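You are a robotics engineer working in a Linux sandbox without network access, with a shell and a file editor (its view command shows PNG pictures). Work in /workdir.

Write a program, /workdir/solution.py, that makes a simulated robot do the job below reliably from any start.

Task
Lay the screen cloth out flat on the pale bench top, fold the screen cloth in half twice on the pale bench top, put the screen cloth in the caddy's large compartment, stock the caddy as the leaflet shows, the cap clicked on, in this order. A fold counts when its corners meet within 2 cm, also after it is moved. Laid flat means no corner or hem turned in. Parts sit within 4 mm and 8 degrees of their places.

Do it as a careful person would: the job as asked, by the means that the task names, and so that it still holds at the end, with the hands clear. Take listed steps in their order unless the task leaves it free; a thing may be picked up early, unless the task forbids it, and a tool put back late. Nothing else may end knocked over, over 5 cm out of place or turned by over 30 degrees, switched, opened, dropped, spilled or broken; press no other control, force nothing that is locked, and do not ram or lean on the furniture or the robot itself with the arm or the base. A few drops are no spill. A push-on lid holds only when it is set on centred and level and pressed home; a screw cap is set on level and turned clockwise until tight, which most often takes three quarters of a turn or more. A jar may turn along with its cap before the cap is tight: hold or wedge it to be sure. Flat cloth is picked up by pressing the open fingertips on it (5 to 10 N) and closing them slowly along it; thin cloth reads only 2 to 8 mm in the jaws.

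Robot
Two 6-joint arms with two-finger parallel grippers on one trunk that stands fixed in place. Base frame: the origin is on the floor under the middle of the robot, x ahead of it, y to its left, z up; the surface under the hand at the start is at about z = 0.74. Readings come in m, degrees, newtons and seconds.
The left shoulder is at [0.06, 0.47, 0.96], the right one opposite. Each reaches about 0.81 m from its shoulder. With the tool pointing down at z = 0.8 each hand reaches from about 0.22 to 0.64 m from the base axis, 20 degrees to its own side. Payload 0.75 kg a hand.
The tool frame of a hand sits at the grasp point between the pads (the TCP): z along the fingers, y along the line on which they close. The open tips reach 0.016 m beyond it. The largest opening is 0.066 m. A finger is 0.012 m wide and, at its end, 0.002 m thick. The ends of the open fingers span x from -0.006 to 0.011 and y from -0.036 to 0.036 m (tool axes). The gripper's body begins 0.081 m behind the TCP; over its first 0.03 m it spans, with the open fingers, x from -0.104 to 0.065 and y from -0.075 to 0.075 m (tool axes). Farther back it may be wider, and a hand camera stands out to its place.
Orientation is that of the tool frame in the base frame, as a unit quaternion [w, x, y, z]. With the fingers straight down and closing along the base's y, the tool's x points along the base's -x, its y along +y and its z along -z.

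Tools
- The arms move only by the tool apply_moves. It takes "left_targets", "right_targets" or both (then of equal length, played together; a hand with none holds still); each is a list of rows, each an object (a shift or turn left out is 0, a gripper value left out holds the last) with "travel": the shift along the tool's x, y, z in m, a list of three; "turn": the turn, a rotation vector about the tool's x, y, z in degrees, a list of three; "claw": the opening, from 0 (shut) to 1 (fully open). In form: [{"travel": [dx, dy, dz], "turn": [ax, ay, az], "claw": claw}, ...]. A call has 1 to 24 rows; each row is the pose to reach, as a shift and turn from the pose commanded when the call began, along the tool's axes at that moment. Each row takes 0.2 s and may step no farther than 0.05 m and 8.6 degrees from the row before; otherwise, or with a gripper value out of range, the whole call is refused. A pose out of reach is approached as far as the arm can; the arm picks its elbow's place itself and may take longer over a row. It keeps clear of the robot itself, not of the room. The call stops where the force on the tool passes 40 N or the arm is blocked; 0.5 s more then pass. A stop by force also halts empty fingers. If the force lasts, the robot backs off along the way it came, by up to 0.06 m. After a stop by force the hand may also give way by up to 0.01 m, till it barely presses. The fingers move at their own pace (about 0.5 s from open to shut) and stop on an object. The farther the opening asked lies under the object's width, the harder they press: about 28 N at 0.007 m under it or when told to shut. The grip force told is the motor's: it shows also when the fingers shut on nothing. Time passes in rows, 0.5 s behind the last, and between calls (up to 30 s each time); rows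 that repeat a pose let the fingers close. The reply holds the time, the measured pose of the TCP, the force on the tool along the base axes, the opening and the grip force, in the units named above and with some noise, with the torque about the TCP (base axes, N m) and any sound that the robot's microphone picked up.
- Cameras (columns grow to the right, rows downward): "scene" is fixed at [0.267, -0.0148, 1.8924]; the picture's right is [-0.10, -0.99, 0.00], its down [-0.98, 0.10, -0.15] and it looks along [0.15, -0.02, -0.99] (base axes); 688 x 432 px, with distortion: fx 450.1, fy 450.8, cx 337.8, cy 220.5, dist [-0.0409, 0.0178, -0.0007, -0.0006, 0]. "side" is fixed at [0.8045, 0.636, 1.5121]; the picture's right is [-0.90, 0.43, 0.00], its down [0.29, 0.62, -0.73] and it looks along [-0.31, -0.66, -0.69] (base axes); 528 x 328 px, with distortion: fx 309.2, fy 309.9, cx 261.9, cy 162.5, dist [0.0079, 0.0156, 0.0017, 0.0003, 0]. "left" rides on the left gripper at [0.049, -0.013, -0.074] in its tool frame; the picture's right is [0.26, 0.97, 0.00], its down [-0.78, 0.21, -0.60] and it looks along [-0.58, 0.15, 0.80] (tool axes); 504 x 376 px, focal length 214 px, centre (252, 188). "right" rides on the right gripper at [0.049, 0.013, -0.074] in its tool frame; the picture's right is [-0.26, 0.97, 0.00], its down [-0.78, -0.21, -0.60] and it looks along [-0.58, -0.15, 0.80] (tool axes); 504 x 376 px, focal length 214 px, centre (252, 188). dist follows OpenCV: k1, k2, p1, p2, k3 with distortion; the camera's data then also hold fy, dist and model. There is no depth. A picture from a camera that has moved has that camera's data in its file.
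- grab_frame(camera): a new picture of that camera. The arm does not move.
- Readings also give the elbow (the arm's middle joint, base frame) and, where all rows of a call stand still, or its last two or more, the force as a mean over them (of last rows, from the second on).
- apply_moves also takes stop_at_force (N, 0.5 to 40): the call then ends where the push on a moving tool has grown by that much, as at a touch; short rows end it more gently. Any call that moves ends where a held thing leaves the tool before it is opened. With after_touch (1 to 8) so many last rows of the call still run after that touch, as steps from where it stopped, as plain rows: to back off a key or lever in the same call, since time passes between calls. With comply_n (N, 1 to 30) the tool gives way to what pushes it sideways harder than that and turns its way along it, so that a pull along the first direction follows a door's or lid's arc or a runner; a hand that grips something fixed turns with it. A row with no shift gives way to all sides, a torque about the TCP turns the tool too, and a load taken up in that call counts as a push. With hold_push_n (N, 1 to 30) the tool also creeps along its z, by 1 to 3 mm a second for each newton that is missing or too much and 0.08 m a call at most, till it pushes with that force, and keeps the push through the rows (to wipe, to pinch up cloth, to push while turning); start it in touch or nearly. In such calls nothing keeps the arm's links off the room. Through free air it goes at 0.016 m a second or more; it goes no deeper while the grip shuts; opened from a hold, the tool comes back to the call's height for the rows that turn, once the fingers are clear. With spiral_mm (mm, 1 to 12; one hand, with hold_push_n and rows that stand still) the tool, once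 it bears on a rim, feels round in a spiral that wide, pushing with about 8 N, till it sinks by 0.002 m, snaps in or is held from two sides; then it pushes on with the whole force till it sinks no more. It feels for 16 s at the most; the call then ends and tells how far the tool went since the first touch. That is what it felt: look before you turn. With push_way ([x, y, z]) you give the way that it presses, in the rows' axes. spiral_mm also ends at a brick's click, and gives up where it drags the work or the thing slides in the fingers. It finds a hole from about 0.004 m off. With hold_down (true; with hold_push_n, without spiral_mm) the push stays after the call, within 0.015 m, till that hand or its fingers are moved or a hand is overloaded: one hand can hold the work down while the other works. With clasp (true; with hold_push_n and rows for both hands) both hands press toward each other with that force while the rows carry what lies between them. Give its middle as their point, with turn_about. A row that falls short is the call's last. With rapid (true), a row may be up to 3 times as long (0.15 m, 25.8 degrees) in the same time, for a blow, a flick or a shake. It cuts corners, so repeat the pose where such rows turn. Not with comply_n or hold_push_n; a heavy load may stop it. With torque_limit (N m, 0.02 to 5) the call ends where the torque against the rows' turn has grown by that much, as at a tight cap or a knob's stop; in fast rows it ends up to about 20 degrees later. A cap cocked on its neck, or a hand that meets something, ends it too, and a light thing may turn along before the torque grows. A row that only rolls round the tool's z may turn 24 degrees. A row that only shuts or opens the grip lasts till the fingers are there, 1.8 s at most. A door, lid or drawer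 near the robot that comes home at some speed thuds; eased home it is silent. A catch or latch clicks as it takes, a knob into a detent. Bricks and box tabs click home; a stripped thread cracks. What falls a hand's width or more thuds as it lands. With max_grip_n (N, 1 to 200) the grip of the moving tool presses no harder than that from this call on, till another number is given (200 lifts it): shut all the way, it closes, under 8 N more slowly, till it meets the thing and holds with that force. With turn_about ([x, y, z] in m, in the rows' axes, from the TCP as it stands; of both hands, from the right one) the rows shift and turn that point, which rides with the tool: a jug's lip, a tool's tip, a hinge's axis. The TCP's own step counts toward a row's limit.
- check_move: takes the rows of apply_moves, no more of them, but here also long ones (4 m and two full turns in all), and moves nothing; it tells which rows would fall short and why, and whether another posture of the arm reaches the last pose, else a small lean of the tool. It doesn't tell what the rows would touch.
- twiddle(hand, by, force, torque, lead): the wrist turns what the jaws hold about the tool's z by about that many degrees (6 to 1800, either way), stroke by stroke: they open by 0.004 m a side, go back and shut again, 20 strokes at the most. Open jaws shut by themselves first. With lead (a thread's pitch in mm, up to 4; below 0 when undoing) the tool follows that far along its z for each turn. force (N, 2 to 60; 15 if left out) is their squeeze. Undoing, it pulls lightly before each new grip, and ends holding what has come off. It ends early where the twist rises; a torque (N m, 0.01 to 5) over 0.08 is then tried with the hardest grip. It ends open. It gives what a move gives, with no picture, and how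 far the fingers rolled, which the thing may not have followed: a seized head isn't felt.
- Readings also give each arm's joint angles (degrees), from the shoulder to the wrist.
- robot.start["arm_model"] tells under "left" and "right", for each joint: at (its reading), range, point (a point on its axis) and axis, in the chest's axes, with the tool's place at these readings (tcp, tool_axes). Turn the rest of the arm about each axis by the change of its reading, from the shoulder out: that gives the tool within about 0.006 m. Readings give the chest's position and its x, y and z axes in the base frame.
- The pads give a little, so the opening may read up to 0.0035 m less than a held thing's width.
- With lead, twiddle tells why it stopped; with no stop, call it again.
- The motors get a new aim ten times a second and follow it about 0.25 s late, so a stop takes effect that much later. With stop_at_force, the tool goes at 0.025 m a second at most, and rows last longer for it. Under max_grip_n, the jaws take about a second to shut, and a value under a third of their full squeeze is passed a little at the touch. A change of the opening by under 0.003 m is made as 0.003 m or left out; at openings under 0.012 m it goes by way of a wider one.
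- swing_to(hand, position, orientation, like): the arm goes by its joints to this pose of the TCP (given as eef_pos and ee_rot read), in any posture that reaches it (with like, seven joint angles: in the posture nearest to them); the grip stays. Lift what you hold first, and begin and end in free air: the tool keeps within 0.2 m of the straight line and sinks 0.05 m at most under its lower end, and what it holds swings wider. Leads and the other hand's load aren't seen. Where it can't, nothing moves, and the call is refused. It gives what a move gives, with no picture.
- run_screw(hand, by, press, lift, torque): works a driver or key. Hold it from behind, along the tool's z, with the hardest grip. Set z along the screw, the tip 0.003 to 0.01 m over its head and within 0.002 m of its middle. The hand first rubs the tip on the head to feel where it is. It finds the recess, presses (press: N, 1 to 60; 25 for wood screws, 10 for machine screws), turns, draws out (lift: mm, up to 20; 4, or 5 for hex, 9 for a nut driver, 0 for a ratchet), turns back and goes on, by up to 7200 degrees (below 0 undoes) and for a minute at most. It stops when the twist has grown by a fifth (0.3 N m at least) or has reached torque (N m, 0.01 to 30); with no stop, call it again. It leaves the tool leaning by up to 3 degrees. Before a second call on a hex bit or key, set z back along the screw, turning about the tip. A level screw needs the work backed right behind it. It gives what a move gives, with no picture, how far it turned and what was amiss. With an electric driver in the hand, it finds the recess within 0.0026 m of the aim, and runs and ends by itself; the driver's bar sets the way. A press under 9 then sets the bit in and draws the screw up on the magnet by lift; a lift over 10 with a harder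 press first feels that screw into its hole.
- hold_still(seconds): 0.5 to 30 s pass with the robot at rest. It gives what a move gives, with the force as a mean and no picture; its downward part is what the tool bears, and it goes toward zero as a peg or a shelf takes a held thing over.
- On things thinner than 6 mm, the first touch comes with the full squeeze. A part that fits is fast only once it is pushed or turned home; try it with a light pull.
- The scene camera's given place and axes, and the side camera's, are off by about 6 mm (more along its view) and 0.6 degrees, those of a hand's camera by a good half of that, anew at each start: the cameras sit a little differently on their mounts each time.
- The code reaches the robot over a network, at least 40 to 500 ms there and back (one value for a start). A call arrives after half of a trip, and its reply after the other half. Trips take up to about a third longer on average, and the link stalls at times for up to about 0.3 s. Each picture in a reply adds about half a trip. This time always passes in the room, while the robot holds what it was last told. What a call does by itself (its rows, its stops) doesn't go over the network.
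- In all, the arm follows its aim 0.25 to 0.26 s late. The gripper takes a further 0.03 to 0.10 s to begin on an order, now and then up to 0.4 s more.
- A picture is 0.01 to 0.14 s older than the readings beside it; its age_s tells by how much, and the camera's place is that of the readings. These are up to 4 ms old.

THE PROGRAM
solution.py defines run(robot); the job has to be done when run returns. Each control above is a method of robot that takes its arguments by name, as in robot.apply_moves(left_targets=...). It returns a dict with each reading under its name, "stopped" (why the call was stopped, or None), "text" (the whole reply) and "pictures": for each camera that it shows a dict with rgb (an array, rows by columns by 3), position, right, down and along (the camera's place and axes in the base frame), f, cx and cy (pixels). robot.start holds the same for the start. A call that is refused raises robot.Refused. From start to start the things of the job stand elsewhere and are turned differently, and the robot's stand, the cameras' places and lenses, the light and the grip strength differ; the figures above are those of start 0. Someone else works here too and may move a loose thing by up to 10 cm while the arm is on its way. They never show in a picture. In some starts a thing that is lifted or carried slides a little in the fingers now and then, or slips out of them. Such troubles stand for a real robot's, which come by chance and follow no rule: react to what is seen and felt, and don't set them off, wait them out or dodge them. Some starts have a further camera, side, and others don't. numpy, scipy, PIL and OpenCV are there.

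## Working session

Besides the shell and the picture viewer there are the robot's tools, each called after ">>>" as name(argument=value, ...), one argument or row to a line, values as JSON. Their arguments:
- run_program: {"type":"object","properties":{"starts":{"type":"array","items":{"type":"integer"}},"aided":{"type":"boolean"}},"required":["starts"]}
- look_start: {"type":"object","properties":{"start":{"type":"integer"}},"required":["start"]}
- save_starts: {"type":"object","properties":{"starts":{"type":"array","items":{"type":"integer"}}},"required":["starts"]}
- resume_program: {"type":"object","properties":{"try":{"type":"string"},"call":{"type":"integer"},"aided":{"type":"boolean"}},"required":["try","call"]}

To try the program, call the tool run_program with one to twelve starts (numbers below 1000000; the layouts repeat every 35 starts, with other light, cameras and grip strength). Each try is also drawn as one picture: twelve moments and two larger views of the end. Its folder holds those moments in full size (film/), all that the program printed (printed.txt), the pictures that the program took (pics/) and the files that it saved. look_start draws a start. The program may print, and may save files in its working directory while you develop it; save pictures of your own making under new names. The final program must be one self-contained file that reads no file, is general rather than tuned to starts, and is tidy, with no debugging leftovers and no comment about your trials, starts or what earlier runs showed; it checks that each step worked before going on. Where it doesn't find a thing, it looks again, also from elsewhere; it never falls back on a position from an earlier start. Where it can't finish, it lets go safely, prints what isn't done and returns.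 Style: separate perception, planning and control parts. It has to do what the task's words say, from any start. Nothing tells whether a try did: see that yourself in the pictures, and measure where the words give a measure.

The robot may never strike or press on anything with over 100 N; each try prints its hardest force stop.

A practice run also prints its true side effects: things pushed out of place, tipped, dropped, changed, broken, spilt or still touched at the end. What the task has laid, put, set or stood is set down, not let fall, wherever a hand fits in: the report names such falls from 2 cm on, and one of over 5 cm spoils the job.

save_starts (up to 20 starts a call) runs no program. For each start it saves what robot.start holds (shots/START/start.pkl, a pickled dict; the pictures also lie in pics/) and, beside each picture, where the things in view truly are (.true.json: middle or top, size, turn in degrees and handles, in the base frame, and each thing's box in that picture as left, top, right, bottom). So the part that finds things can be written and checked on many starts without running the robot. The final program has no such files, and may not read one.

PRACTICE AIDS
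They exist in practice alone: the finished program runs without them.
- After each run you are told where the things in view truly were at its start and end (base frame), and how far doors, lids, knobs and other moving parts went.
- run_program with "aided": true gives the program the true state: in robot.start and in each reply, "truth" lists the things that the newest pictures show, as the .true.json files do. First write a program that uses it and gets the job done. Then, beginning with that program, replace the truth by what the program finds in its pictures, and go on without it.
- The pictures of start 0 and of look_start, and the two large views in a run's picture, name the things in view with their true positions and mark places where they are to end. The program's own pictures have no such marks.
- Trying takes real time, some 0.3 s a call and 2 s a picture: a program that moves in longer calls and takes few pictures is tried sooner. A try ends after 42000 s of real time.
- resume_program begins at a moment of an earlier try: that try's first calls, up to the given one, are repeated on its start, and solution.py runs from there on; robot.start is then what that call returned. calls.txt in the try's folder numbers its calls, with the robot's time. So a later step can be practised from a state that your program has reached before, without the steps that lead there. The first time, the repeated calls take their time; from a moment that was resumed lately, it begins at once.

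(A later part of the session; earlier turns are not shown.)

View /workdir/view/a.png

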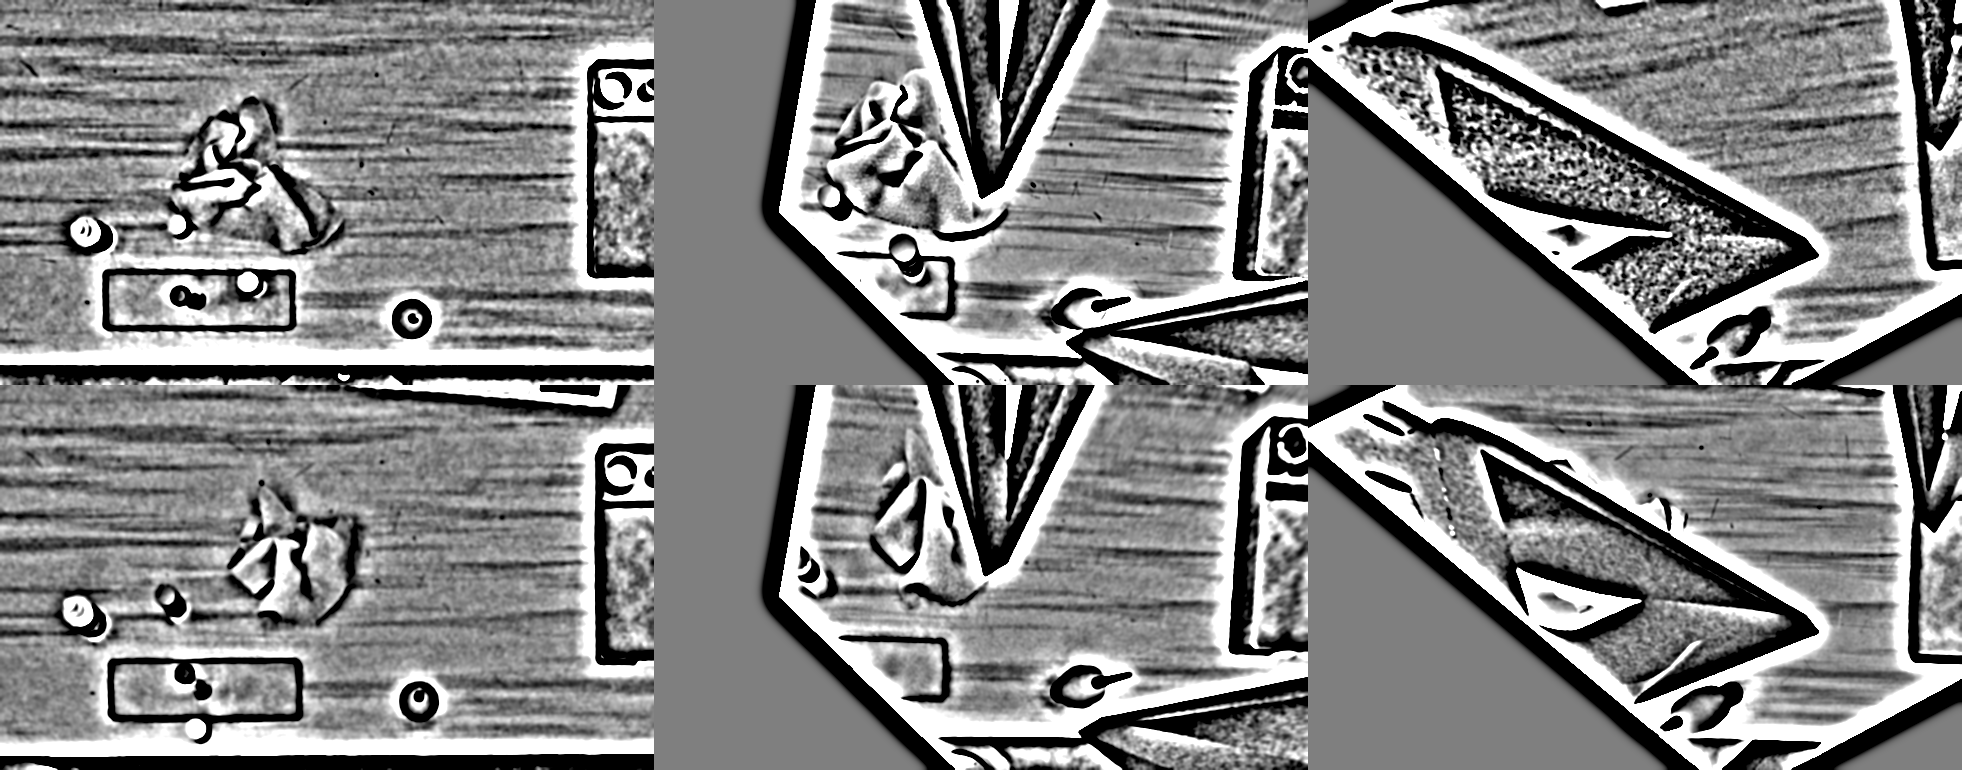

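```bash
cd /workdir/dev; cat > reg.py <<'EOF'
from kin import *
from util import *
ZT=0.74
def camR(p): 
    R=np.array([p['right'],p['down'],p['along']]).T
    u,_,vt=np.linalg.svd(R); return u@vt
def withpose(p,C,R):
    q=dict(p); q['position']=C; q['right'],q['down'],q['along']=R.T; return q
def chroma(rgb,s=1.0):
    f=cv2.GaussianBlur(rgb.astype(np.float32),(0,0),s)+4
    L=np.log(f)
    return np.dstack([L[...,0]-L[...,1],L[...,1]-L[...,2],L[...,1]])
def woodref(ch):
    m=(ch[...,2]>np.log(90))&(ch[...,0]>0.02)&(ch[...,0]<0.4)&(ch[...,1]>0.1)&(ch[...,1]<0.7)
    v=ch[m]
    H,a,b=np.histogram2d(v[:,0],v[:,1],bins=[38,30],range=[[0.02,0.4],[0.1,0.7]])
    H=cv2.GaussianBlur(H,(0,0),1.5); i,j=np.unravel_index(H.argmax(),H.shape)
    c=np.array([a[i]+.005,b[j]+.01]); k=(abs(v[:,0]-c[0])<.04)&(abs(v[:,1]-c[1])<.08)
    return np.median(v[k],0)
def woodmask(rgb):
    ch=chroma(rgb); w=woodref(ch); d=ch-w
    m=((d[...,0]/0.085)**2+(d[...,1]/0.17)**2<1)&(d[...,2]>-0.5)
    m=cv2.morphologyEx(m.astype(np.uint8),cv2.MORPH_CLOSE,np.ones((3,3),np.uint8))
    return cv2.morphologyEx(m,cv2.MORPH_OPEN,np.ones((3,3),np.uint8))
X1,Y1,RES=0.95,0.62,0.002
NX,NY=380,720
GX,GY=np.meshgrid(X1-RES*np.arange(NX),Y1-RES*np.arange(NY),indexing='ij')
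G=np.c_[GX.ravel(),GY.ravel(),np.full(GX.size,ZT)]
def layers(p):
    g=np.log(p['rgb'].astype(np.float32).sum(2)+10)
    m=cv2.erode(woodmask(p['rgb']),np.ones((5,5),np.uint8)).astype(np.float32)
    return g,m
def warp(p,g,m,maxd=9):
    uv=np.nan_to_num(proj(p,G),nan=-100).astype(np.float32).reshape(NX,NY,2)
    a=cv2.remap(g,uv[...,0],uv[...,1],cv2.INTER_LINEAR); w=cv2.remap(m,uv[...,0],uv[...,1],cv2.INTER_LINEAR)>0.99
    w&=np.hypot(GX-p['position'][0],GY-p['position'][1])<maxd
    return a,w
def band(a,w,s1,s2):
    w=w.astype(np.float32)
    f=lambda s: cv2.GaussianBlur(a*w,(0,0),s)/(cv2.GaussianBlur(w,(0,0),s)+1e-6)
    return np.clip(f(s1)-f(s2),-.05,.05)*w
def register(p,C,R,scene,sched,prior=(0.02,0.1)):
    g,m=layers(p); g=cv2.GaussianBlur(g,(0,0),0.7)
    C0,R0=C.copy(),R.copy()
    for s1,s2,n in sched:
        B,W=scene[(s1,s2)]; gx,gy=np.gradient(B); gx/=-RES; gy/=-RES
        for it in range(n):
            a,w=warp(withpose(p,C,R),g,m,0.5); w&=W
            if w.sum()<2000: return C,R,0,None
            b=band(a,w,s1,s2); k=cv2.erode(w.astype(np.uint8),np.ones((5,5),np.uint8))>0
            d=np.c_[GX[k]-C[0],GY[k]-C[1],np.full(k.sum(),ZT-C[2])]
            gr=np.c_[gx[k],gy[k]]; gz=-(gr[:,0]*d[:,0]+gr[:,1]*d[:,1])/d[:,2]
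            g3=np.c_[gr,gz]; J=np.c_[g3,np.cross(d,g3)]
            x,y=B[k],b[k]; ncc=(x@y)/np.sqrt((x@x)*(y@y)); e=y*np.sqrt((x@x)/(y@y))-x
            sg=1.5*np.median(abs(e)); wt=1/(1+(e/sg/2)**2)/sg**2/(4*np.pi*s1**2*2)/(1+(np.linalg.norm(d,axis=1)/0.35)**4)
            H=(J*wt[:,None]).T@J; P=np.diag([prior[0]**-2]*3+[prior[1]**-2]*3)
            cur=np.r_[C-C0,Rot.from_matrix(R@R0.T).as_rotvec()]
            dx=np.linalg.solve(H+P,J.T@(wt*e)-P@cur)*1.5
            C=C+dx[:3]; R=Rot.from_rotvec(dx[3:]).as_matrix()@R
    return C,R,ncc,H
def coarse(p,C,R,scene,n=60,seed=0):
    g,m=layers(p); g=cv2.GaussianBlur(g,(0,0),0.7); B,W=scene[(2,10)]
    res=[]
    Bs=cv2.resize(B,None,fx=.5,fy=.5,interpolation=cv2.INTER_AREA); Bp=cv2.copyMakeBorder(Bs,14,14,14,14,0)
    for yaw in np.arange(-9,10,3):
      for a in (-4,0,4):
        for b in (-4,0,4):
            R1=Rot.from_rotvec([a,b,yaw],degrees=True).as_matrix()@R
            C1=C+np.array([np.radians(b),-np.radians(a),0])*0.1
            o,w=warp(withpose(p,C1,R1),g,m,0.35); t=band(o,w,2,10)
            t=cv2.resize(t,None,fx=.5,fy=.5,interpolation=cv2.INTER_AREA)
            ws=cv2.resize(w.astype(np.float32),None,fx=.5,fy=.5,interpolation=cv2.INTER_AREA)
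            c=cv2.matchTemplate(Bp,t,cv2.TM_CCORR)/np.sqrt((t*t).sum()*cv2.matchTemplate(Bp*Bp,ws,cv2.TM_CCORR)+1e-9)
            i,j=np.unravel_index(c.argmax(),c.shape)
            res.append((c.max(),C1-np.array([i-14,j-14,0])*2*RES,R1))
    res.sort(key=lambda t:-t[0]); return res
SCHED=[(2,10,6),(1,6,6)]
def mkscene(ps):
    p=dict(ps[0]); p['rgb']=np.mean([q['rgb'] for q in ps],0).astype(np.float32)
    g,m=layers(p); a,w=warp(p,g,m)
    return {(s1,s2):(band(a,w,s1*0.8,s2),w) for s1,s2,_ in SCHED}
if __name__=='__main__':
    import sys
    cv2.setNumThreads(1)
    s=sys.argv[1]
    log=pickle.load(open(f'../runs/004_start{s}/log.pkl','rb'))
    scene=mkscene([g['pictures']['scene'] for h,c,g in log if h=='scene'])
    out=[]; np.set_printoptions(precision=1,suppress=True,linewidth=200)
    for h,c,g in log:
        if c is None: continue
        p=g['pictures'][h]; C,R=np.array(p['position']),camR(p)
        best=max((register(p,C1,R1,scene,SCHED) for _,C1,R1 in coarse(p,C,R,scene)[:3]),key=lambda t:t[2])
        Rt=q2R(c[2][h+'_ee_rot'])
        if best[3] is not None: print(h,'%.2f'%best[2],(best[0]-C)*1000,Rt.T@Rot.from_matrix(best[1]@R.T).as_rotvec(degrees=True),np.sqrt(np.diag(np.linalg.inv(best[3])))*[1e3,1e3,1e3,57,57,57],flush=True)
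        out.append((h,c,C,R,best))
    pickle.dump(out,open(f'reg{s}.pkl','wb'))
EOF
export OMP_NUM_THREADS=1; time (python3 reg.py 0 > r0.txt & python3 reg.py 12 > r12.txt; wait); cat r0.txt
```

```text
left 0.93 [-2.3  9.9  8.8] [ 1.3  0.2 -4.8] [0.3 0.9 0.9 0.1 0.1 0.1]
left 0.93 [-5.2 10.2  5.9] [ 1.6 -0.9 -4.7] [0.3 0.8 0.8 0.1 0.1 0.1]
left 0.94 [-7.2 11.9  4.8] [ 1.3 -1.8 -4.7] [0.7 1.3 1.1 0.1 0.1 0.1]
left 0.91 [-1.9 10.4  9.2] [ 3.2  0.1 -3.2] [0.3 0.6 0.4 0.1 0.1 0.1]
left 0.91 [-0.3 16.1  9.9] [ 3.6 -0.5 -2.1] [0.5 0.8 0.7 0.1 0.1 0.1]
left 0.92 [-2.7 10.1  6.7] [ 3.2 -0.9 -2.5] [0.7 1.2 0.7 0.2 0.1 0.1]
left 0.89 [ 0.7 12.8  6.1] [ 2.2 -3.4 -1.8] [0.6 0.7 0.5 0.1 0.1 0. ]
left 0.89 [-3.3 10.   9.9] [ 3.1 -1.5 -3.4] [0.5 0.8 0.7 0.1 0.1 0.1]
left 0.92 [-3.5 12.9  5.5] [ 2.2 -2.9 -2.8] [0.3 0.6 0.4 0.1 0.1 0. ]
left 0.93 [-2.1 15.6  4.8] [ 2.3 -3.1 -2.5] [0.5 0.7 0.4 0.1 0.1 0. ]
left 0.91 [-3.6 10.4  6.8] [ 2.3 -2.6 -3.3] [0.3 0.6 0.4 0.1 0.1 0.1]
left 0.94 [ 0.1 20.1  5.9] [ 1.9 -3.1 -2.5] [0.7 1.1 0.9 0.2 0.1 0.1]
left 0.90 [-3.1 19.8  6.6] [ 1.7 -1.5 -4.7] [0.4 0.6 0.5 0.1 0.1 0.1]
left 0.89 [-0.1 10.3  6.8] [ 3.4 -1.6 -2. ] [0.3 0.6 0.4 0.1 0.1 0. ]
left 0.88 [-1.4  9.8  7.2] [ 3.1 -0.4 -3.1] [0.5 1.2 0.8 0.2 0.1 0.1]
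left 0.93 [-5.9 17.3  5. ] [ 1.9 -1.5 -4.3] [0.3 0.5 0.5 0.1 0.1 0.1]
left 0.93 [-2.9 12.7  6.2] [ 3.2 -1.8 -2.3] [0.5 0.9 0.6 0.1 0.1 0.1]
left 0.91 [-0.6 11.6  8. ] [ 1.   0.7 -4.7] [0.4 0.9 0.8 0.1 0.1 0.1]
left 0.93 [-3.4 18.8  8.8] [ 2.4  0.4 -3.8] [0.4 0.6 0.6 0.1 0.1 0.1]
left 0.93 [-6.1 14.3  5. ] [ 1.6 -1.2 -4.6] [0.3 0.7 0.6 0.1 0.1 0.1]
left 0.93 [-2.6 17.1  7.6] [ 1.9  0.7 -4.1] [0.3 0.7 0.7 0.1 0.1 0.1]
left 0.90 [-1.5 11.6  8.6] [ 3.1  0.4 -3. ] [0.3 0.6 0.5 0.1 0.1 0.1]
right 0.82 [ 8.7 10.   1.6] [-3.1  4.6  4.8] [0.5 0.7 0.6 0.1 0.1 0.1]
right 0.86 [ 2.  15.1 -3.9] [-5.9 -1.1  3.6] [0.5 0.6 0.3 0.1 0.1 0.1]
right 0.85 [ 1.1 24.5 -5.2] [-4.8 -1.8  6.3] [0.5 0.9 0.8 0.1 0.1 0.1]
right 0.84 [ 2.4 13.1 -0.4] [-3.2  0.5  7.7] [0.7 1.1 1.2 0.1 0.2 0.1]
right 0.85 [-5.5 14.3 -4.2] [-2.7 -2.5  7.8] [0.5 0.9 0.8 0.1 0.1 0.1]
right 0.82 [ 5.4 10.7  0.3] [-2.9  0.7  7.9] [0.5 1.  0.9 0.1 0.1 0.1]
right 0.84 [ 2.7 20.  -5.9] [-4.6 -0.8  7.1] [0.6 1.3 0.8 0.1 0.1 0.1]
right 0.82 [ 7.   9.9 -0.7] [-4.4  4.5  4.4] [0.7 0.9 0.4 0.1 0.1 0.1]
right 0.85 [ 2.4 12.9 -2.6] [-5.1  0.6  5.1] [0.5 0.8 0.6 0.1 0.1 0.1]
right 0.87 [-4.2 15.2 -5.5] [-4.6 -2.1  5.1] [0.8 1.5 1.2 0.2 0.2 0.1]
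right 0.85 [-4.4 13.  -6.1] [-2.8 -5.2  3.6] [0.6 0.6 0.3 0.1 0.1 0. ]
right 0.82 [12.3  5.5  3.5] [-2.3  3.5  6.1] [0.5 1.1 0.9 0.1 0.1 0.1]
right 0.83 [-0.2 19.6 -3. ] [-4.8  0.4  6.2] [0.6 1.2 1.1 0.2 0.1 0.1]
right 0.88 [ 8.3 19.4 -0.5] [-3.6  4.2  5.8] [0.8 1.2 1.  0.1 0.2 0.1]
right 0.83 [-0.4 22.  -5. ] [-4.6 -3.8  4.3] [0.7 1.1 1.  0.1 0.1 0.1]
right 0.86 [-1.3 16.  -7.6] [-4.4 -4.2  3.1] [0.6 0.9 0.5 0.1 0.1 0.1]
right 0.85 [-2.5 14.3 -6.4] [-4.1 -3.6  6. ] [0.6 0.6 0.4 0.1 0.1 0.1]
right 0.85 [ 9.1 10.8  1.6] [-1.8  5.3  5.7] [0.5 1.1 0.7 0.2 0.1 0.1]
right 0.88 [ 3.2 27.8 -6.2] [-2.2 -2.5  8. ] [0.5 1.3 1.2 0.1 0.2 0.1]
right 0.80 [-3.3 15.3 -7.5] [-2.5 -3.3  7.7] [0.6 0.9 0.6 0.1 0.1 0.1]
right 0.79 [-2.8  8.6 -5.5] [-2.6 -4.6  3.6] [0.7 0.8 0.6 0.1 0.1 0.1]
right 0.82 [-4.6  5.3 -6. ] [-2.2 -4.4  5. ] [0.7 0.7 0.6 0.1 0.1 0.1]
real	2m19.325s
user	3m58.193s
sys	0m34.750s
```

```bash
cd /workdir/dev; cat > fit.py <<'EOF'
from reg import *
from scipy.optimize import least_squares
import sys
np.set_printoptions(precision=2,suppress=True,linewidth=200)
def grav(h,q):
    # horizontal levers (m) of the wrist about shoulder and elbow, and of the tool about the wrist
    R=Ry(q[1]); e=R@[0.06,0,0.3]; R=R@Ry(q[2]-90); f=R@[0.3,0,0]
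    s=SG[h]; R4=R@Rx(s*q[3]); R5=R4@Ry(q[4]); t=R5@[0.1,0,0]
    g=np.array([0,0,-1.])
    return np.array([0,(0.9*e[0]+0.65*f[0]+0.4*t[0])*2,(0.65*f[0]+0.4*t[0])*4,np.cross(t,g)@R[:,0]*s*10,np.cross(t,g)@R4[:,1]*10,0])
def run(s,use):
    out=pickle.load(open(f'reg{s}.pkl','rb'))
    log=pickle.load(open(f'../runs/004_start{s}/log.pkl','rb')); sp=log[1][2]['pictures']['scene']
    Cs=np.array(sp['position'])
    D=[];prev={}
    for h,c,C,R,b in out:
        r=c[2]; p0=np.array(r[h+'_eef_pos']); R0=q2R(r[h+'_ee_rot']); q=ik(h,p0,R0)
        qc=ik(h,c[0],c[1]); d=np.sign(qc-prev.get(h,qc)); prev[h]=qc
        if b[2]<0.7: continue
        D.append((h,q,d,R0.T@(C-p0),R0.T@R,b))
    def res(x,raw=False):
        o=[]
        dC=x[:3]/1000; dR=Rot.from_rotvec(x[3:6],degrees=True).as_matrix()
        for h,q,d,mc,mR,b in D:
            y=x[6:36] if h=='left' else x[36:66]
            dq=y[:6]+use[0]*y[6:12]*grav(h,q)+use[1]*y[12:18]*d
            p,R=fk(h,q+dq); p=p+use[2]*y[24:27]/1000
            C=p+R@(mc+y[18:21]/1000); Rc=R@Rot.from_rotvec(y[21:24],degrees=True).as_matrix()@mR
            # map frame -> world through the corrected scene camera: fit a pose to sample points
            pts=np.array([[b[0][0]+i,b[0][1]+j,ZT] for i,j in[(.1,0),(-.1,0),(0,.1),(0,-.1)]])
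            ray=(pts-Cs)@dR.T; Cw=Cs+dC; W=Cw+ray*((ZT-Cw[2])/ray[:,2:])
            a=(pts-pts.mean(0))[:,:2]@[1,1j]; w=(W-W.mean(0))[:,:2]@[1,1j]; k=(w@a.conj())/(a@a.conj())
            Rw=Rz(np.degrees(np.angle(k))); Cm=W.mean(0)+abs(k)*Rw@(b[0]-pts.mean(0)); Rm=Rw@b[1]
            e=np.r_[Cm-C,Rot.from_matrix(Rm@Rc.T).as_rotvec()]
            if raw: o.append(np.r_[e[:3]*1000,R.T@e[3:]*57.3]); continue
            cov=np.linalg.inv(b[3])+np.diag([.0005]*3+[.001]*3)**2
            o.append(np.linalg.solve(np.linalg.cholesky(cov),e))
        if raw: return np.array(o)
        pr=np.r_[[6,6,10,.6,.6,.6],np.tile(np.r_[[3]*6,[2]*6,[1]*6,[3]*3,[.4]*3,[5]*3,[1]*3],2)]
        return np.r_[np.concatenate(o),x/pr]
    f=least_squares(res,np.zeros(66),loss='soft_l1',f_scale=2)
    e=res(f.x,True)
    print('start',s,'use',use,'cost %.0f'%f.cost,'rms',np.sqrt((e**2).mean(0)),'scene',f.x[:6])
    for y in (f.x[6:36],f.x[36:66]): print('  off',y[:6],'grav',y[6:12],'dir',y[12:18],'\n     mount',y[18:24],'base',y[24:27])
    return e
for use in [(0,0,0),(1,0,0),(1,1,0),(1,1,1)]:
    e=run(sys.argv[1],use)
EOF
export OMP_NUM_THREADS=1; python3 fit.py 0 > f0.txt & python3 fit.py 12 > f12.txt; wait; cat f0.txt f12.txt
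```

```text
start 0 use (0, 0, 0) cost 276 rms [1.3  2.15 1.01 0.18 0.2  0.12] scene [-18.64  -2.13   4.64  -0.49  -0.82  -0.28]
  off [-0.75 -0.28  0.08  3.2   0.15  1.27] grav [ 0. -0. -0.  0.  0. -0.] dir [-0.  0.  0.  0.  0. -0.] 
     mount [ 1.74  0.45 -6.62  0.14 -0.51 -0.04] base [-0.  0. -0.]
  off [-2.18 -0.24  0.35  5.6   0.58  2.52] grav [ 0. -0.  0.  0. -0. -0.] dir [-0.  0.  0.  0.  0. -0.] 
     mount [-2.88  0.81  1.58  0.24  0.    0.01] base [0. 0. 0.]
start 0 use (1, 0, 0) cost 265 rms [1.37 2.15 1.05 0.18 0.18 0.12] scene [-16.35  -2.36   5.14  -0.5   -0.68  -0.34]
  off [-0.66 -0.12 -0.11  3.21  0.09  1.28] grav [-0.   -0.12  0.27  0.03 -0.17 -0.  ] dir [-0. -0.  0.  0. -0.  0.] 
     mount [ 1.83  0.39 -7.25  0.13 -0.53 -0.04] base [0. 0. 0.]
  off [-2.18 -0.64  0.66  5.6   0.33  2.54] grav [-0.    0.33  0.17 -0.12 -0.29 -0.  ] dir [ 0. -0.  0.  0. -0. -0.] 
     mount [-2.87  0.74  0.78  0.21  0.03  0.01] base [0. 0. 0.]
start 0 use (1, 1, 0) cost 256 rms [1.32 2.17 1.06 0.19 0.18 0.11] scene [-16.19  -1.28   5.13  -0.55  -0.66  -0.35]
  off [-0.66 -0.29 -0.17  3.22  0.11  1.25] grav [ 0.    0.04  0.39  0.1  -0.13 -0.  ] dir [-0.   -0.06 -0.04  0.02 -0.01 -0.03] 
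     mount [ 1.8   0.31 -6.92  0.11 -0.55 -0.04] base [-0.  0. -0.]
  off [-2.19 -0.67  0.7   5.61  0.28  2.54] grav [-0.    0.35  0.22 -0.1  -0.37  0.  ] dir [ 0.03 -0.05 -0.05 -0.   -0.01  0.01] 
     mount [-2.78  0.85  0.57  0.23  0.03  0.01] base [0. 0. 0.]
start 0 use (1, 1, 1) cost 172 rms [0.7  1.47 1.04 0.16 0.16 0.1 ] scene [-7.82 -1.11 13.23 -0.51 -0.41 -0.19]
  off [-0.74  0.2  -0.47  3.27  0.58  1.29] grav [ 0.   -0.25 -0.3   0.15 -0.2  -0.  ] dir [-0.01 -0.03 -0.02  0.01 -0.02 -0.02] 
     mount [ 1.65 -0.01 -9.11  0.09 -0.51 -0.03] base [ 1.39  4.97 -2.49]
  off [-1.93 -0.03  0.22  5.66  0.48  2.59] grav [ 0.   -0.06 -0.06  0.07 -0.33 -0.  ] dir [ 0.01  0.   -0.   -0.    0.   -0.02] 
     mount [-3.17  1.41 -0.42  0.25  0.08  0.01] base [ 3.34 -3.96  0.05]
start 12 use (0, 0, 0) cost 179 rms [0.75 1.66 1.29 0.14 0.21 0.1 ] scene [-17.07  -9.32  -3.58   0.2   -0.88  -0.71]
  off [-0.9  -0.22 -0.22  4.4  -0.62 -0.78] grav [ 0.  0. -0.  0. -0.  0.] dir [ 0. -0.  0.  0.  0. -0.] 
     mount [ 0.1   1.86 -0.38 -0.1  -0.03 -0.02] base [-0.  0. -0.]
  off [-0.61  0.07  0.16  0.39  0.85 -1.96] grav [-0.  0. -0. -0. -0. -0.] dir [ 0. -0.  0.  0. -0. -0.] 
     mount [ 1.69  1.96 -0.94  0.11 -0.29 -0.06] base [0. 0. 0.]
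start 12 use (1, 0, 0) cost 170 rms [0.69 1.61 1.28 0.13 0.2  0.1 ] scene [-17.35  -9.84  -3.5    0.21  -0.89  -0.77]
  off [-0.87  0.39 -0.17  4.42 -0.63 -0.82] grav [ 0.   -0.39 -0.44 -0.36 -0.14 -0.  ] dir [ 0. -0.  0.  0.  0.  0.] 
     mount [ 0.66  1.64 -1.73 -0.11 -0.07 -0.02] base [ 0.  0. -0.]
  off [-0.66  0.01 -0.07  0.38  0.73 -1.95] grav [-0.    0.03  0.52 -0.05 -0.21  0.  ] dir [-0.  0. -0. -0. -0. -0.] 
     mount [ 1.72  1.9  -1.49  0.1  -0.29 -0.06] base [0. 0. 0.]
start 12 use (1, 1, 0) cost 164 rms [0.68 1.59 1.27 0.13 0.2  0.1 ] scene [-16.18  -8.15  -3.43   0.15  -0.84  -0.77]
  off [-0.87  0.27 -0.26  4.43 -0.63 -0.83] grav [-0.   -0.29 -0.26 -0.33 -0.12 -0.  ] dir [-0.01 -0.05 -0.04  0.01 -0.02 -0.03] 
     mount [ 0.65  1.59 -1.42 -0.13 -0.08 -0.01] base [0. 0. 0.]
  off [-0.65  0.01 -0.08  0.39  0.72 -1.95] grav [-0.    0.04  0.57 -0.01 -0.28 -0.  ] dir [ 0.01 -0.03 -0.03 -0.   -0.02 -0.  ] 
     mount [ 1.73  1.95 -1.56  0.11 -0.29 -0.06] base [0. 0. 0.]
start 12 use (1, 1, 1) cost 136 rms [0.62 1.35 1.27 0.13 0.19 0.1 ] scene [-8.92 -9.13  0.79  0.28 -0.67 -0.47]
  off [-1.11  0.52 -0.43  4.45 -0.33 -0.8 ] grav [-0.   -0.42 -0.68 -0.34 -0.18 -0.  ] dir [-0.01 -0.03 -0.03  0.01 -0.03 -0.02] 
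     mount [ 0.51  1.46 -2.75 -0.14 -0.06 -0.01] base [ 0.34  4.69 -2.03]
  off [-0.34  0.01 -0.18  0.42  1.23 -1.95] grav [-0.    0.02 -0.01  0.12 -0.28  0.  ] dir [ 0.   -0.   -0.01 -0.   -0.02 -0.01] 
     mount [ 1.46  2.22 -3.06  0.11 -0.26 -0.06] base [ 5.23  0.8  -3.85]
```

```bash
cd /workdir/dev; cat > lag.py <<'EOF'
from kin import *
np.set_printoptions(precision=2,suppress=True,linewidth=200)
for s in [0,3,12]:
    log=pickle.load(open(f'../runs/004_start{s}/log.pkl','rb'))
    for H in ['left','right']:
        rows=[];prev=None
        for h,c,g in log:
            if h!=H: continue
            p,R,r=c; qc=ik(h,p,R); qm=ik(h,r[h+'_eef_pos'],q2R(r[h+'_ee_rot']))
            if prev is not None:
                q=qc; R_=Ry(q[1]); e=(R_@[0.06,0,0.3])[0]; R_=R_@Ry(q[2]-90); f=(R_@[0.3,0,0])[0]; t=(R_@Ry(q[4])@[0.2,0,0])[0]
                rows.append(np.r_[qm-qc,qc-prev,e,f,t])
            prev=qc
        A=np.array(rows); o=[]
        for j in range(6):
            k=abs(A[:,6+j])>3
            if k.sum()<5: continue
            d=np.sign(A[k,6+j]); e,f,t=A[k,12:].T
            G={1:e+0.65*f+0.25*t,2:f+0.4*t,4:t}.get(j)
            X=np.c_[d] if G is None else np.c_[d,G,G*d] if j==1 else np.c_[d,G]
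            w=np.linalg.lstsq(X,A[k,j],rcond=None)[0]
            o.append(f'J{j+1} {w} sd {np.std(A[k,j]-X@w):.2f}')
        print(s,H,' | '.join(o))
EOF
python3 lag.py
```

```text
0 left J1 [-0.01] sd 0.12 | J2 [ 0.08  3.02 -2.46] sd 0.09 | J3 [-0.45  1.75] sd 0.14 | J5 [-0.16 -0.14] sd 0.16 | J6 [-0.07] sd 0.22
0 right J1 [-0.02] sd 0.14 | J2 [-0.26  2.91 -1.27] sd 0.11 | J3 [-0.4   1.66] sd 0.15 | J5 [-0.25  1.  ] sd 0.16 | J6 [-0.11] sd 0.24
3 left J1 [-0.04] sd 0.14 | J2 [-0.13  2.89 -1.8 ] sd 0.12 | J3 [-0.44  1.78] sd 0.17 | J5 [-0.21  0.83] sd 0.19 | J6 [-0.15] sd 0.21
3 right J1 [-0.09] sd 0.18 | J2 [-0.28  2.98 -1.5 ] sd 0.08 | J3 [-0.52  1.61] sd 0.11 | J5 [-0.19  1.82] sd 0.17 | J6 [-0.25] sd 0.27
12 left J1 [-0.01] sd 0.13 | J2 [-0.11  3.04 -1.66] sd 0.07 | J3 [-0.3   1.38] sd 0.15 | J5 [-0.17  2.44] sd 0.14 | J6 [-0.15] sd 0.21
12 right J1 [-0.05] sd 0.11 | J2 [-0.31  3.17 -1.43] sd 0.10 | J3 [-0.41  1.38] sd 0.19 | J5 [-0.13  1.01] sd 0.17 | J6 [-0.11] sd 0.21
```

```bash
cd /workdir/dev; python3 -c "
from reg import *
ims=[]
for s in [0,3,12]:
    log=pickle.load(open(f'../runs/004_start{s}/log.pkl','rb'))
    for H in ['left','right']:
        L=[(c,g['pictures'][h]) for h,c,g in log if h==H]
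        m=np.percentile([p['rgb'] for c,p in L],80,axis=0).astype(np.uint8)
        c,p=L[0]; r=c[2]; R0=q2R(r[H+'_ee_rot']); p0=np.array(r[H+'_eef_pos'])
        print(H,np.mean([q2R(c[2][H+'_ee_rot']).T@(p['position']-c[2][H+'_eef_pos']) for c,p in L],0),np.round(np.mean([q2R(c[2][H+'_ee_rot']).T@camR(p) for c,p in L],0),4).tolist() if s==0 else '')
        S=3;im=cv2.resize((255*(m/255.)**0.6).astype(np.uint8),None,fx=S,fy=S,interpolation=cv2.INTER_CUBIC)
        for y in (-.033,.033):
            drawpoly(im,p,p0+np.array([[-.006,y,-.02],[-.006,y,.016],[.006,y,.016],[.011,y,.016],[.011,y,-.02]])@R0.T,S,closed=False)
        ims.append(im[100*S:240*S,140*S:365*S])
sheet(ims,2,'a')
"
```

```text
left [ 0.04857955 -0.01290324 -0.07436927] [[0.2567, -0.7758, -0.5765], [0.9665, 0.2061, 0.153], [0.0002, -0.5964, 0.8027]]
right [ 0.04889178  0.01200791 -0.0743219 ] [[-0.2552, -0.776, -0.5768], [0.9669, -0.205, -0.152], [-0.0003, -0.5965, 0.8026]]
left [ 0.04855485 -0.01280757 -0.07434746] 
right [ 0.04887014  0.01199001 -0.07429594] 
left [ 0.04861191 -0.01289281 -0.07432075] 
right [ 0.04879796  0.01198808 -0.07427678] 
```

View /workdir/view/a.png

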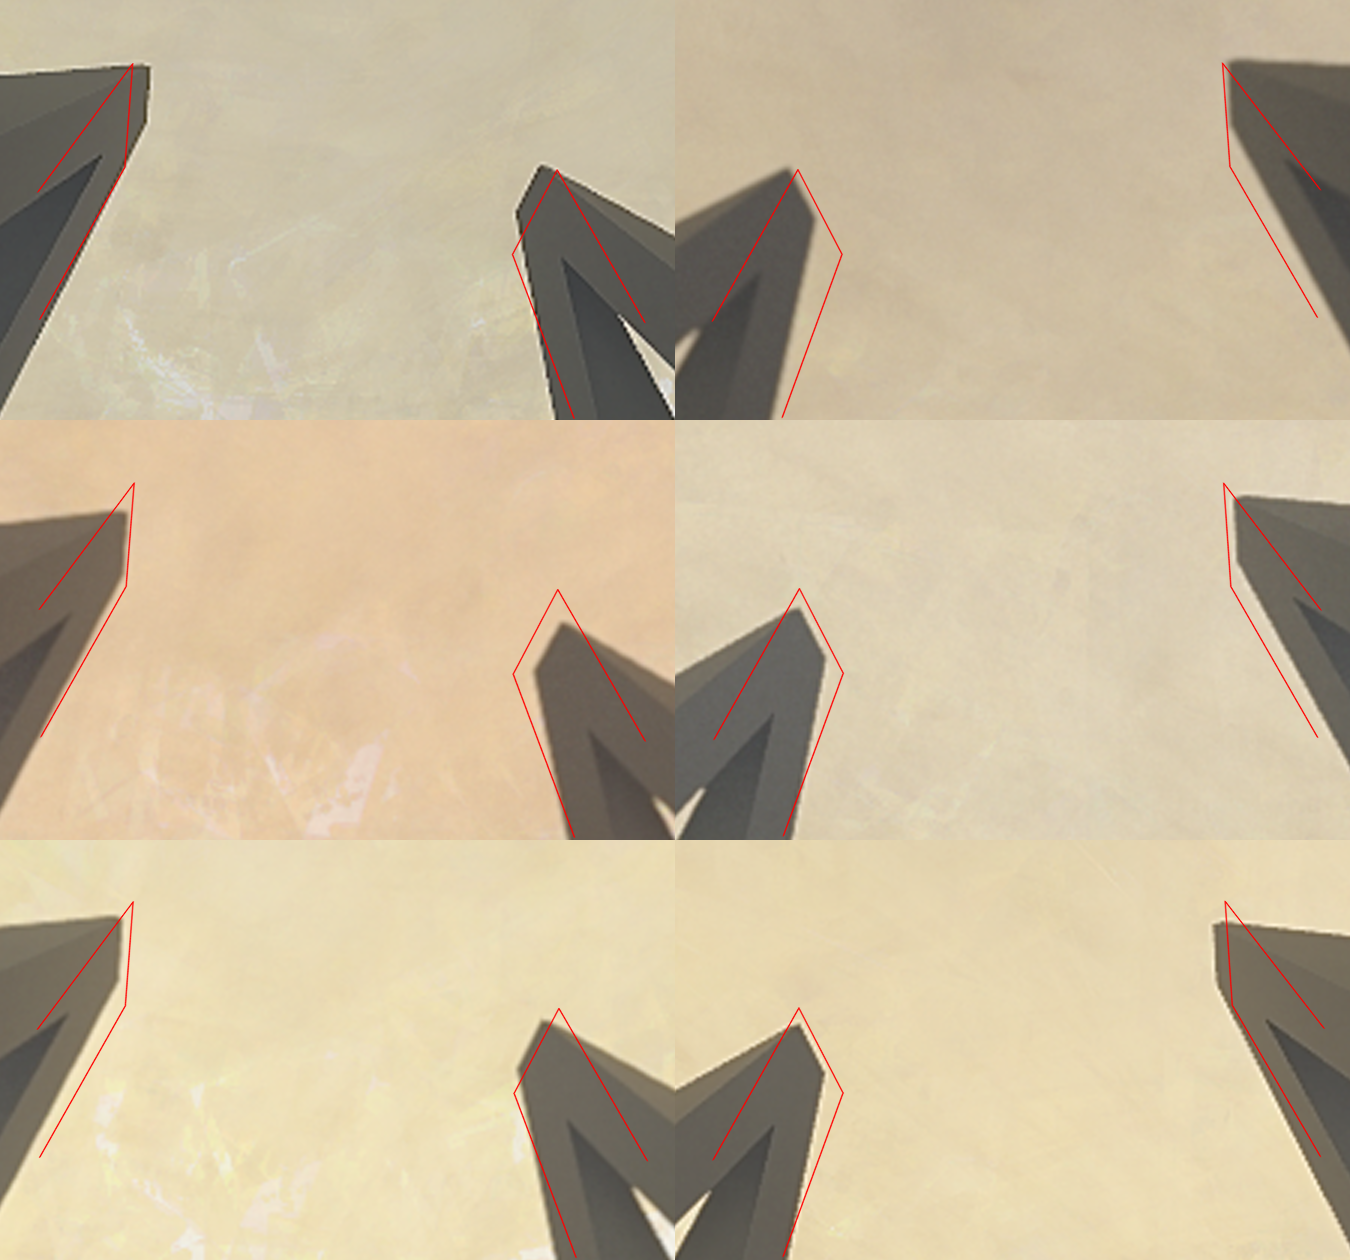

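```bash
cd /workdir/dev; cat > fing.py <<'EOF'
from reg import *
from scipy.ndimage import map_coordinates
from scipy.optimize import least_squares
np.set_printoptions(precision=2,suppress=True,linewidth=200)
MC={'left':np.array([.04858,-.01287,-.07434]),'right':np.array([.04885,.012,-.0743])}
MR={'left':np.array([[0.2567,-0.7758,-0.5765],[0.9665,0.2061,0.153],[0.0002,-0.5964,0.8027]]),'right':np.array([[-0.2552,-0.776,-0.5768],[0.9669,-0.205,-0.152],[-0.0003,-0.5965,0.8026]])}
def model(s):
    xb,xf,zt,k,a,b,th=s; P=[];T=[];S=[]
    for sg in (-1,1):
        y=sg*0.033
        for t in np.linspace(.2,.8,5): P.append([xb+(xf-xb)*t,y,zt]);T.append([1,0,0]);S.append(sg)
        for d in np.linspace(.002,.02,8): P.append([xf+k*d,y,zt-d]);T.append([k,0,-1]);S.append(sg)
        for d in np.linspace(.002,.02,8): P.append([xb-a*d,y+sg*(th+b*d),zt-d]);T.append([a,-sg*b,1]);S.append(sg)
    return np.array(P),np.array(T,float),np.array(S)
def pr(h,t,P):
    c=(P-MC[h]-t)@MR[h]; return 213.7*c[:,:2]/c[:,2:]+[251.5,187.5]
def normals(h,t,s):
    P,T,S=model(s); u=pr(h,t,P); d=pr(h,t,P+1e-4*T)-u; d/=np.linalg.norm(d,axis=1)[:,None]
    n=np.c_[d[:,1],-d[:,0]]*-S[:,None]; return u,n
def search(g,u,n,r):
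    o=np.arange(-r,r+.1,.5); q=u[:,None]+o[None,:,None]*n[:,None]
    v=map_coordinates(g,[q[...,1],q[...,0]],order=1); d=np.gradient(v,axis=1)
    i=np.clip(d.argmax(1),1,len(o)-2); k=np.arange(len(u)); a,b,c=d[k,i-1],d[k,i],d[k,i+1]
    return u+n*(o[i]+.25*np.clip((a-c)/(a-2*b+c-1e-9),-1,1))[:,None],b
s=np.array([-.006,.005,.016,.2,0.1,.5,0.001])
D=[]
for st in range(35):
    d=load(st)
    for h in ('left','right'):
        D.append([h,cv2.GaussianBlur(d['pictures'][h]['rgb'].astype(np.float32).mean(2),(0,0),.8),np.zeros(3),None])
for r in (14,10,6,4,3,3):
    for d in D:
        h,g,t,_=d; u,n=normals(h,t,s); e,w=search(g,u,n,r); w=(w>3)*1.; d[3]=(e,n,w)
        d[2]=least_squares(lambda t:np.r_[((pr(h,t,model(s)[0])-e)*n).sum(1)*w,t/.01],t,loss='cauchy',f_scale=r/6,x_scale=.001).x
    def res(x):
        P=model(x[:7])[0]; T=x[7:].reshape(-1,3)
        return np.concatenate([((pr(h,t,P)-e)*n).sum(1)*w for (h,g,_,(e,n,w)),t in zip(D,T)]+[T.ravel()/.01,[(x[4]-.1)*10]])
    f=least_squares(res,np.r_[s,np.ravel([d[2] for d in D])],loss='soft_l1',f_scale=r/8,x_scale='jac',max_nfev=15)
    s=f.x[:7]; T=f.x[7:].reshape(-1,3)
    for d,t in zip(D,T): d[2]=t
    print(r,s*[1e3,1e3,1e3,1,1,1,1e3],np.median(abs(f.fun)),T[0::2].mean(0)*1e3,T[1::2].mean(0)*1e3,T.std(0)*1e3,np.median(T,0)*1e3)
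print(T[[0,1,6,7,24,25]]*1e3)
EOF
python3 fing.py
```

```text
14 [ 3.13  4.01 17.66 -0.24 -0.39 -0.03 -8.64] 0.0 [ 2.42  1.3  -7.37] [  3.49  -0.75 -12.94] [ 4.99  3.12 19.44] [ 2.89  0.46 -8.46]
10 [-1.36  7.16 31.1  -0.48 -0.18  0.27 -8.48] 0.0 [0.16 0.02 3.08] [-0.59  0.11 -2.22] [ 5.6   2.96 10.37] [-0.14 -0.    0.02]
6 [  9.82  14.32  28.84  -0.92  -0.06   0.45 -23.64] 0.0 [ 1.42  0.67 -0.81] [-1.21  0.04  0.15] [4.35 2.55 5.49] [-0.14  0.04  0.08]
4 [ 10.    14.27  27.05  -1.1    0.03   0.58 -20.44] 0.0 [ 0.64  0.8  -0.09] [-2.19  0.31  1.55] [5.46 2.49 4.72] [-0.59  0.41  1.36]
3 [  7.34  10.39  24.01  -0.87   0.08   0.54 -13.3 ] 0.0 [ 0.78  0.68 -1.19] [-0.62  0.23  0.55] [3.8  2.46 4.56] [-0.14  0.    0.12]
3 [ 15.6    9.63  24.72  -0.72   0.23   0.66 -23.22] 0.0 [ 0.68  0.77 -1.51] [-0.36  0.24  0.83] [4.54 2.47 4.57] [-0.11  0.1   0.16]
[[ 4.29 -1.12 -2.98]
 [-3.47 -0.14  3.04]
 [-1.48 -0.71  1.2 ]
 [-1.93 -0.82  1.76]
 [-0.18  0.74 -1.6 ]
 [ 0.98  0.95 -0.97]]
```

```bash
cd /workdir/dev; sed -i 's/\*-S\[:,None\]/*S[:,None]/' fing.py; python3 fing.py
```

```text
14 [ 4.18  9.97 14.3   0.29  0.98  0.9  -8.83] 0.6200792704164363 [ 0.93  0.38 -1.09] [-0.65 -0.22  0.86] [2.47 1.7  4.12] [ 0.2  -0.12  0.62]
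10 [-1.94  9.09 15.13  0.35 -0.12 -0.52  2.61] 0.5305175660320732 [ 0.82  0.34 -0.99] [-0.76 -0.18  0.61] [2.8  1.89 4.77] [-0.15 -0.1   0.52]
6 [-0.14  8.92 15.31  0.35  0.15 -0.21  0.46] 0.49049190027713996 [ 0.96  0.33 -1.27] [-0.76 -0.05  0.56] [3.01 1.89 4.86] [-0.07 -0.05  0.3 ]
4 [-0.66  8.96 15.16  0.35  0.26 -0.01 -0.33] 0.3380689142602068 [ 0.96  0.26 -1.16] [-0.69  0.02  0.45] [2.98 1.89 4.62] [-0.03 -0.05  0.06]
3 [-1.01  8.96 15.12  0.36  0.3   0.05 -0.12] 0.27823893681080597 [ 0.96  0.22 -1.15] [-0.66  0.03  0.43] [2.97 1.89 4.59] [ 0.04 -0.02  0.09]
3 [-0.65  8.97 15.09  0.35  0.35  0.1  -0.33] 0.24805363813654896 [ 0.96  0.2  -1.16] [-0.66  0.01  0.42] [3.   1.89 4.66] [ 0.07 -0.02  0.19]
[[ 1.42 -1.18 -9.07]
 [-3.28 -0.02  2.03]
 [ 0.58 -0.73  4.08]
 [-0.65 -0.85  2.56]
 [ 0.5   0.87 -1.1 ]
 [ 0.99  1.28 -1.78]]
```

```bash
cd /workdir/dev; python3 - <<'EOF'
s=open('fing.py').read()
s=s.replace("P.append([xf+k*d,y,zt-d]);T.append([k,0,-1])","P.append([xb-k*d,y,zt-d]);T.append([k,0,1])")
s=s.replace("P.append([xb-a*d,y+sg*(th+b*d),zt-d]);T.append([a,-sg*b,1])","P.append([xf+a*d,y+sg*(th+b*d),zt-d]);T.append([a,sg*b,-1])")
s=s.replace("s=np.array([-.006,.005,.016,.2,0.1,.5,0.001])","s=np.array([-.001,.009,.015,.3,0.3,.1,0.0])").replace("[(x[4]-.1)*10]","[x[6]*1e3]")
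open('fing.py','w').write(s)
EOF
python3 fing.py
```

```text
14 [-1.21  8.82 14.94  0.18  0.26  0.27  0.62] 0.40933021179446194 [ 0.74  0.51 -0.32] [-0.7  -0.07  0.28] [2.79 1.87 3.62] [-0.12 -0.1   0.28]
10 [-1.29  8.55 14.89  0.17  0.22  0.38  2.07] 0.3149635542896372 [ 0.76  0.49 -0.27] [-0.69 -0.08  0.2 ] [2.99 2.01 3.7 ] [-0.22 -0.1  -0.05]
6 [-1.22  8.61 14.85  0.17  0.21  0.42  2.06] 0.29699221622497896 [ 0.77  0.47 -0.26] [-0.64 -0.07  0.16] [2.98 2.01 3.65] [-0.19 -0.11 -0.13]
4 [-1.14  8.65 14.8   0.18  0.21  0.42  2.04] 0.2863844821262182 [ 0.8   0.47 -0.29] [-0.59 -0.06  0.16] [2.97 2.01 3.62] [-0.17 -0.12 -0.16]
3 [-1.09  8.65 14.77  0.18  0.21  0.41  2.14] 0.2840152210137558 [ 0.83  0.46 -0.31] [-0.57 -0.05  0.17] [2.97 2.01 3.62] [-0.15 -0.12 -0.18]
3 [-1.08  8.66 14.76  0.18  0.21  0.41  2.12] 0.2745681590068139 [ 0.83  0.46 -0.32] [-0.57 -0.05  0.17] [2.97 2.01 3.62] [-0.15 -0.11 -0.19]
[[ 1.52 -1.08 -9.24]
 [-3.25 -0.11  1.29]
 [ 0.67 -0.58  3.91]
 [-0.53 -0.98  2.31]
 [ 0.61  0.93 -1.33]
 [ 1.25  1.24 -1.99]]
```

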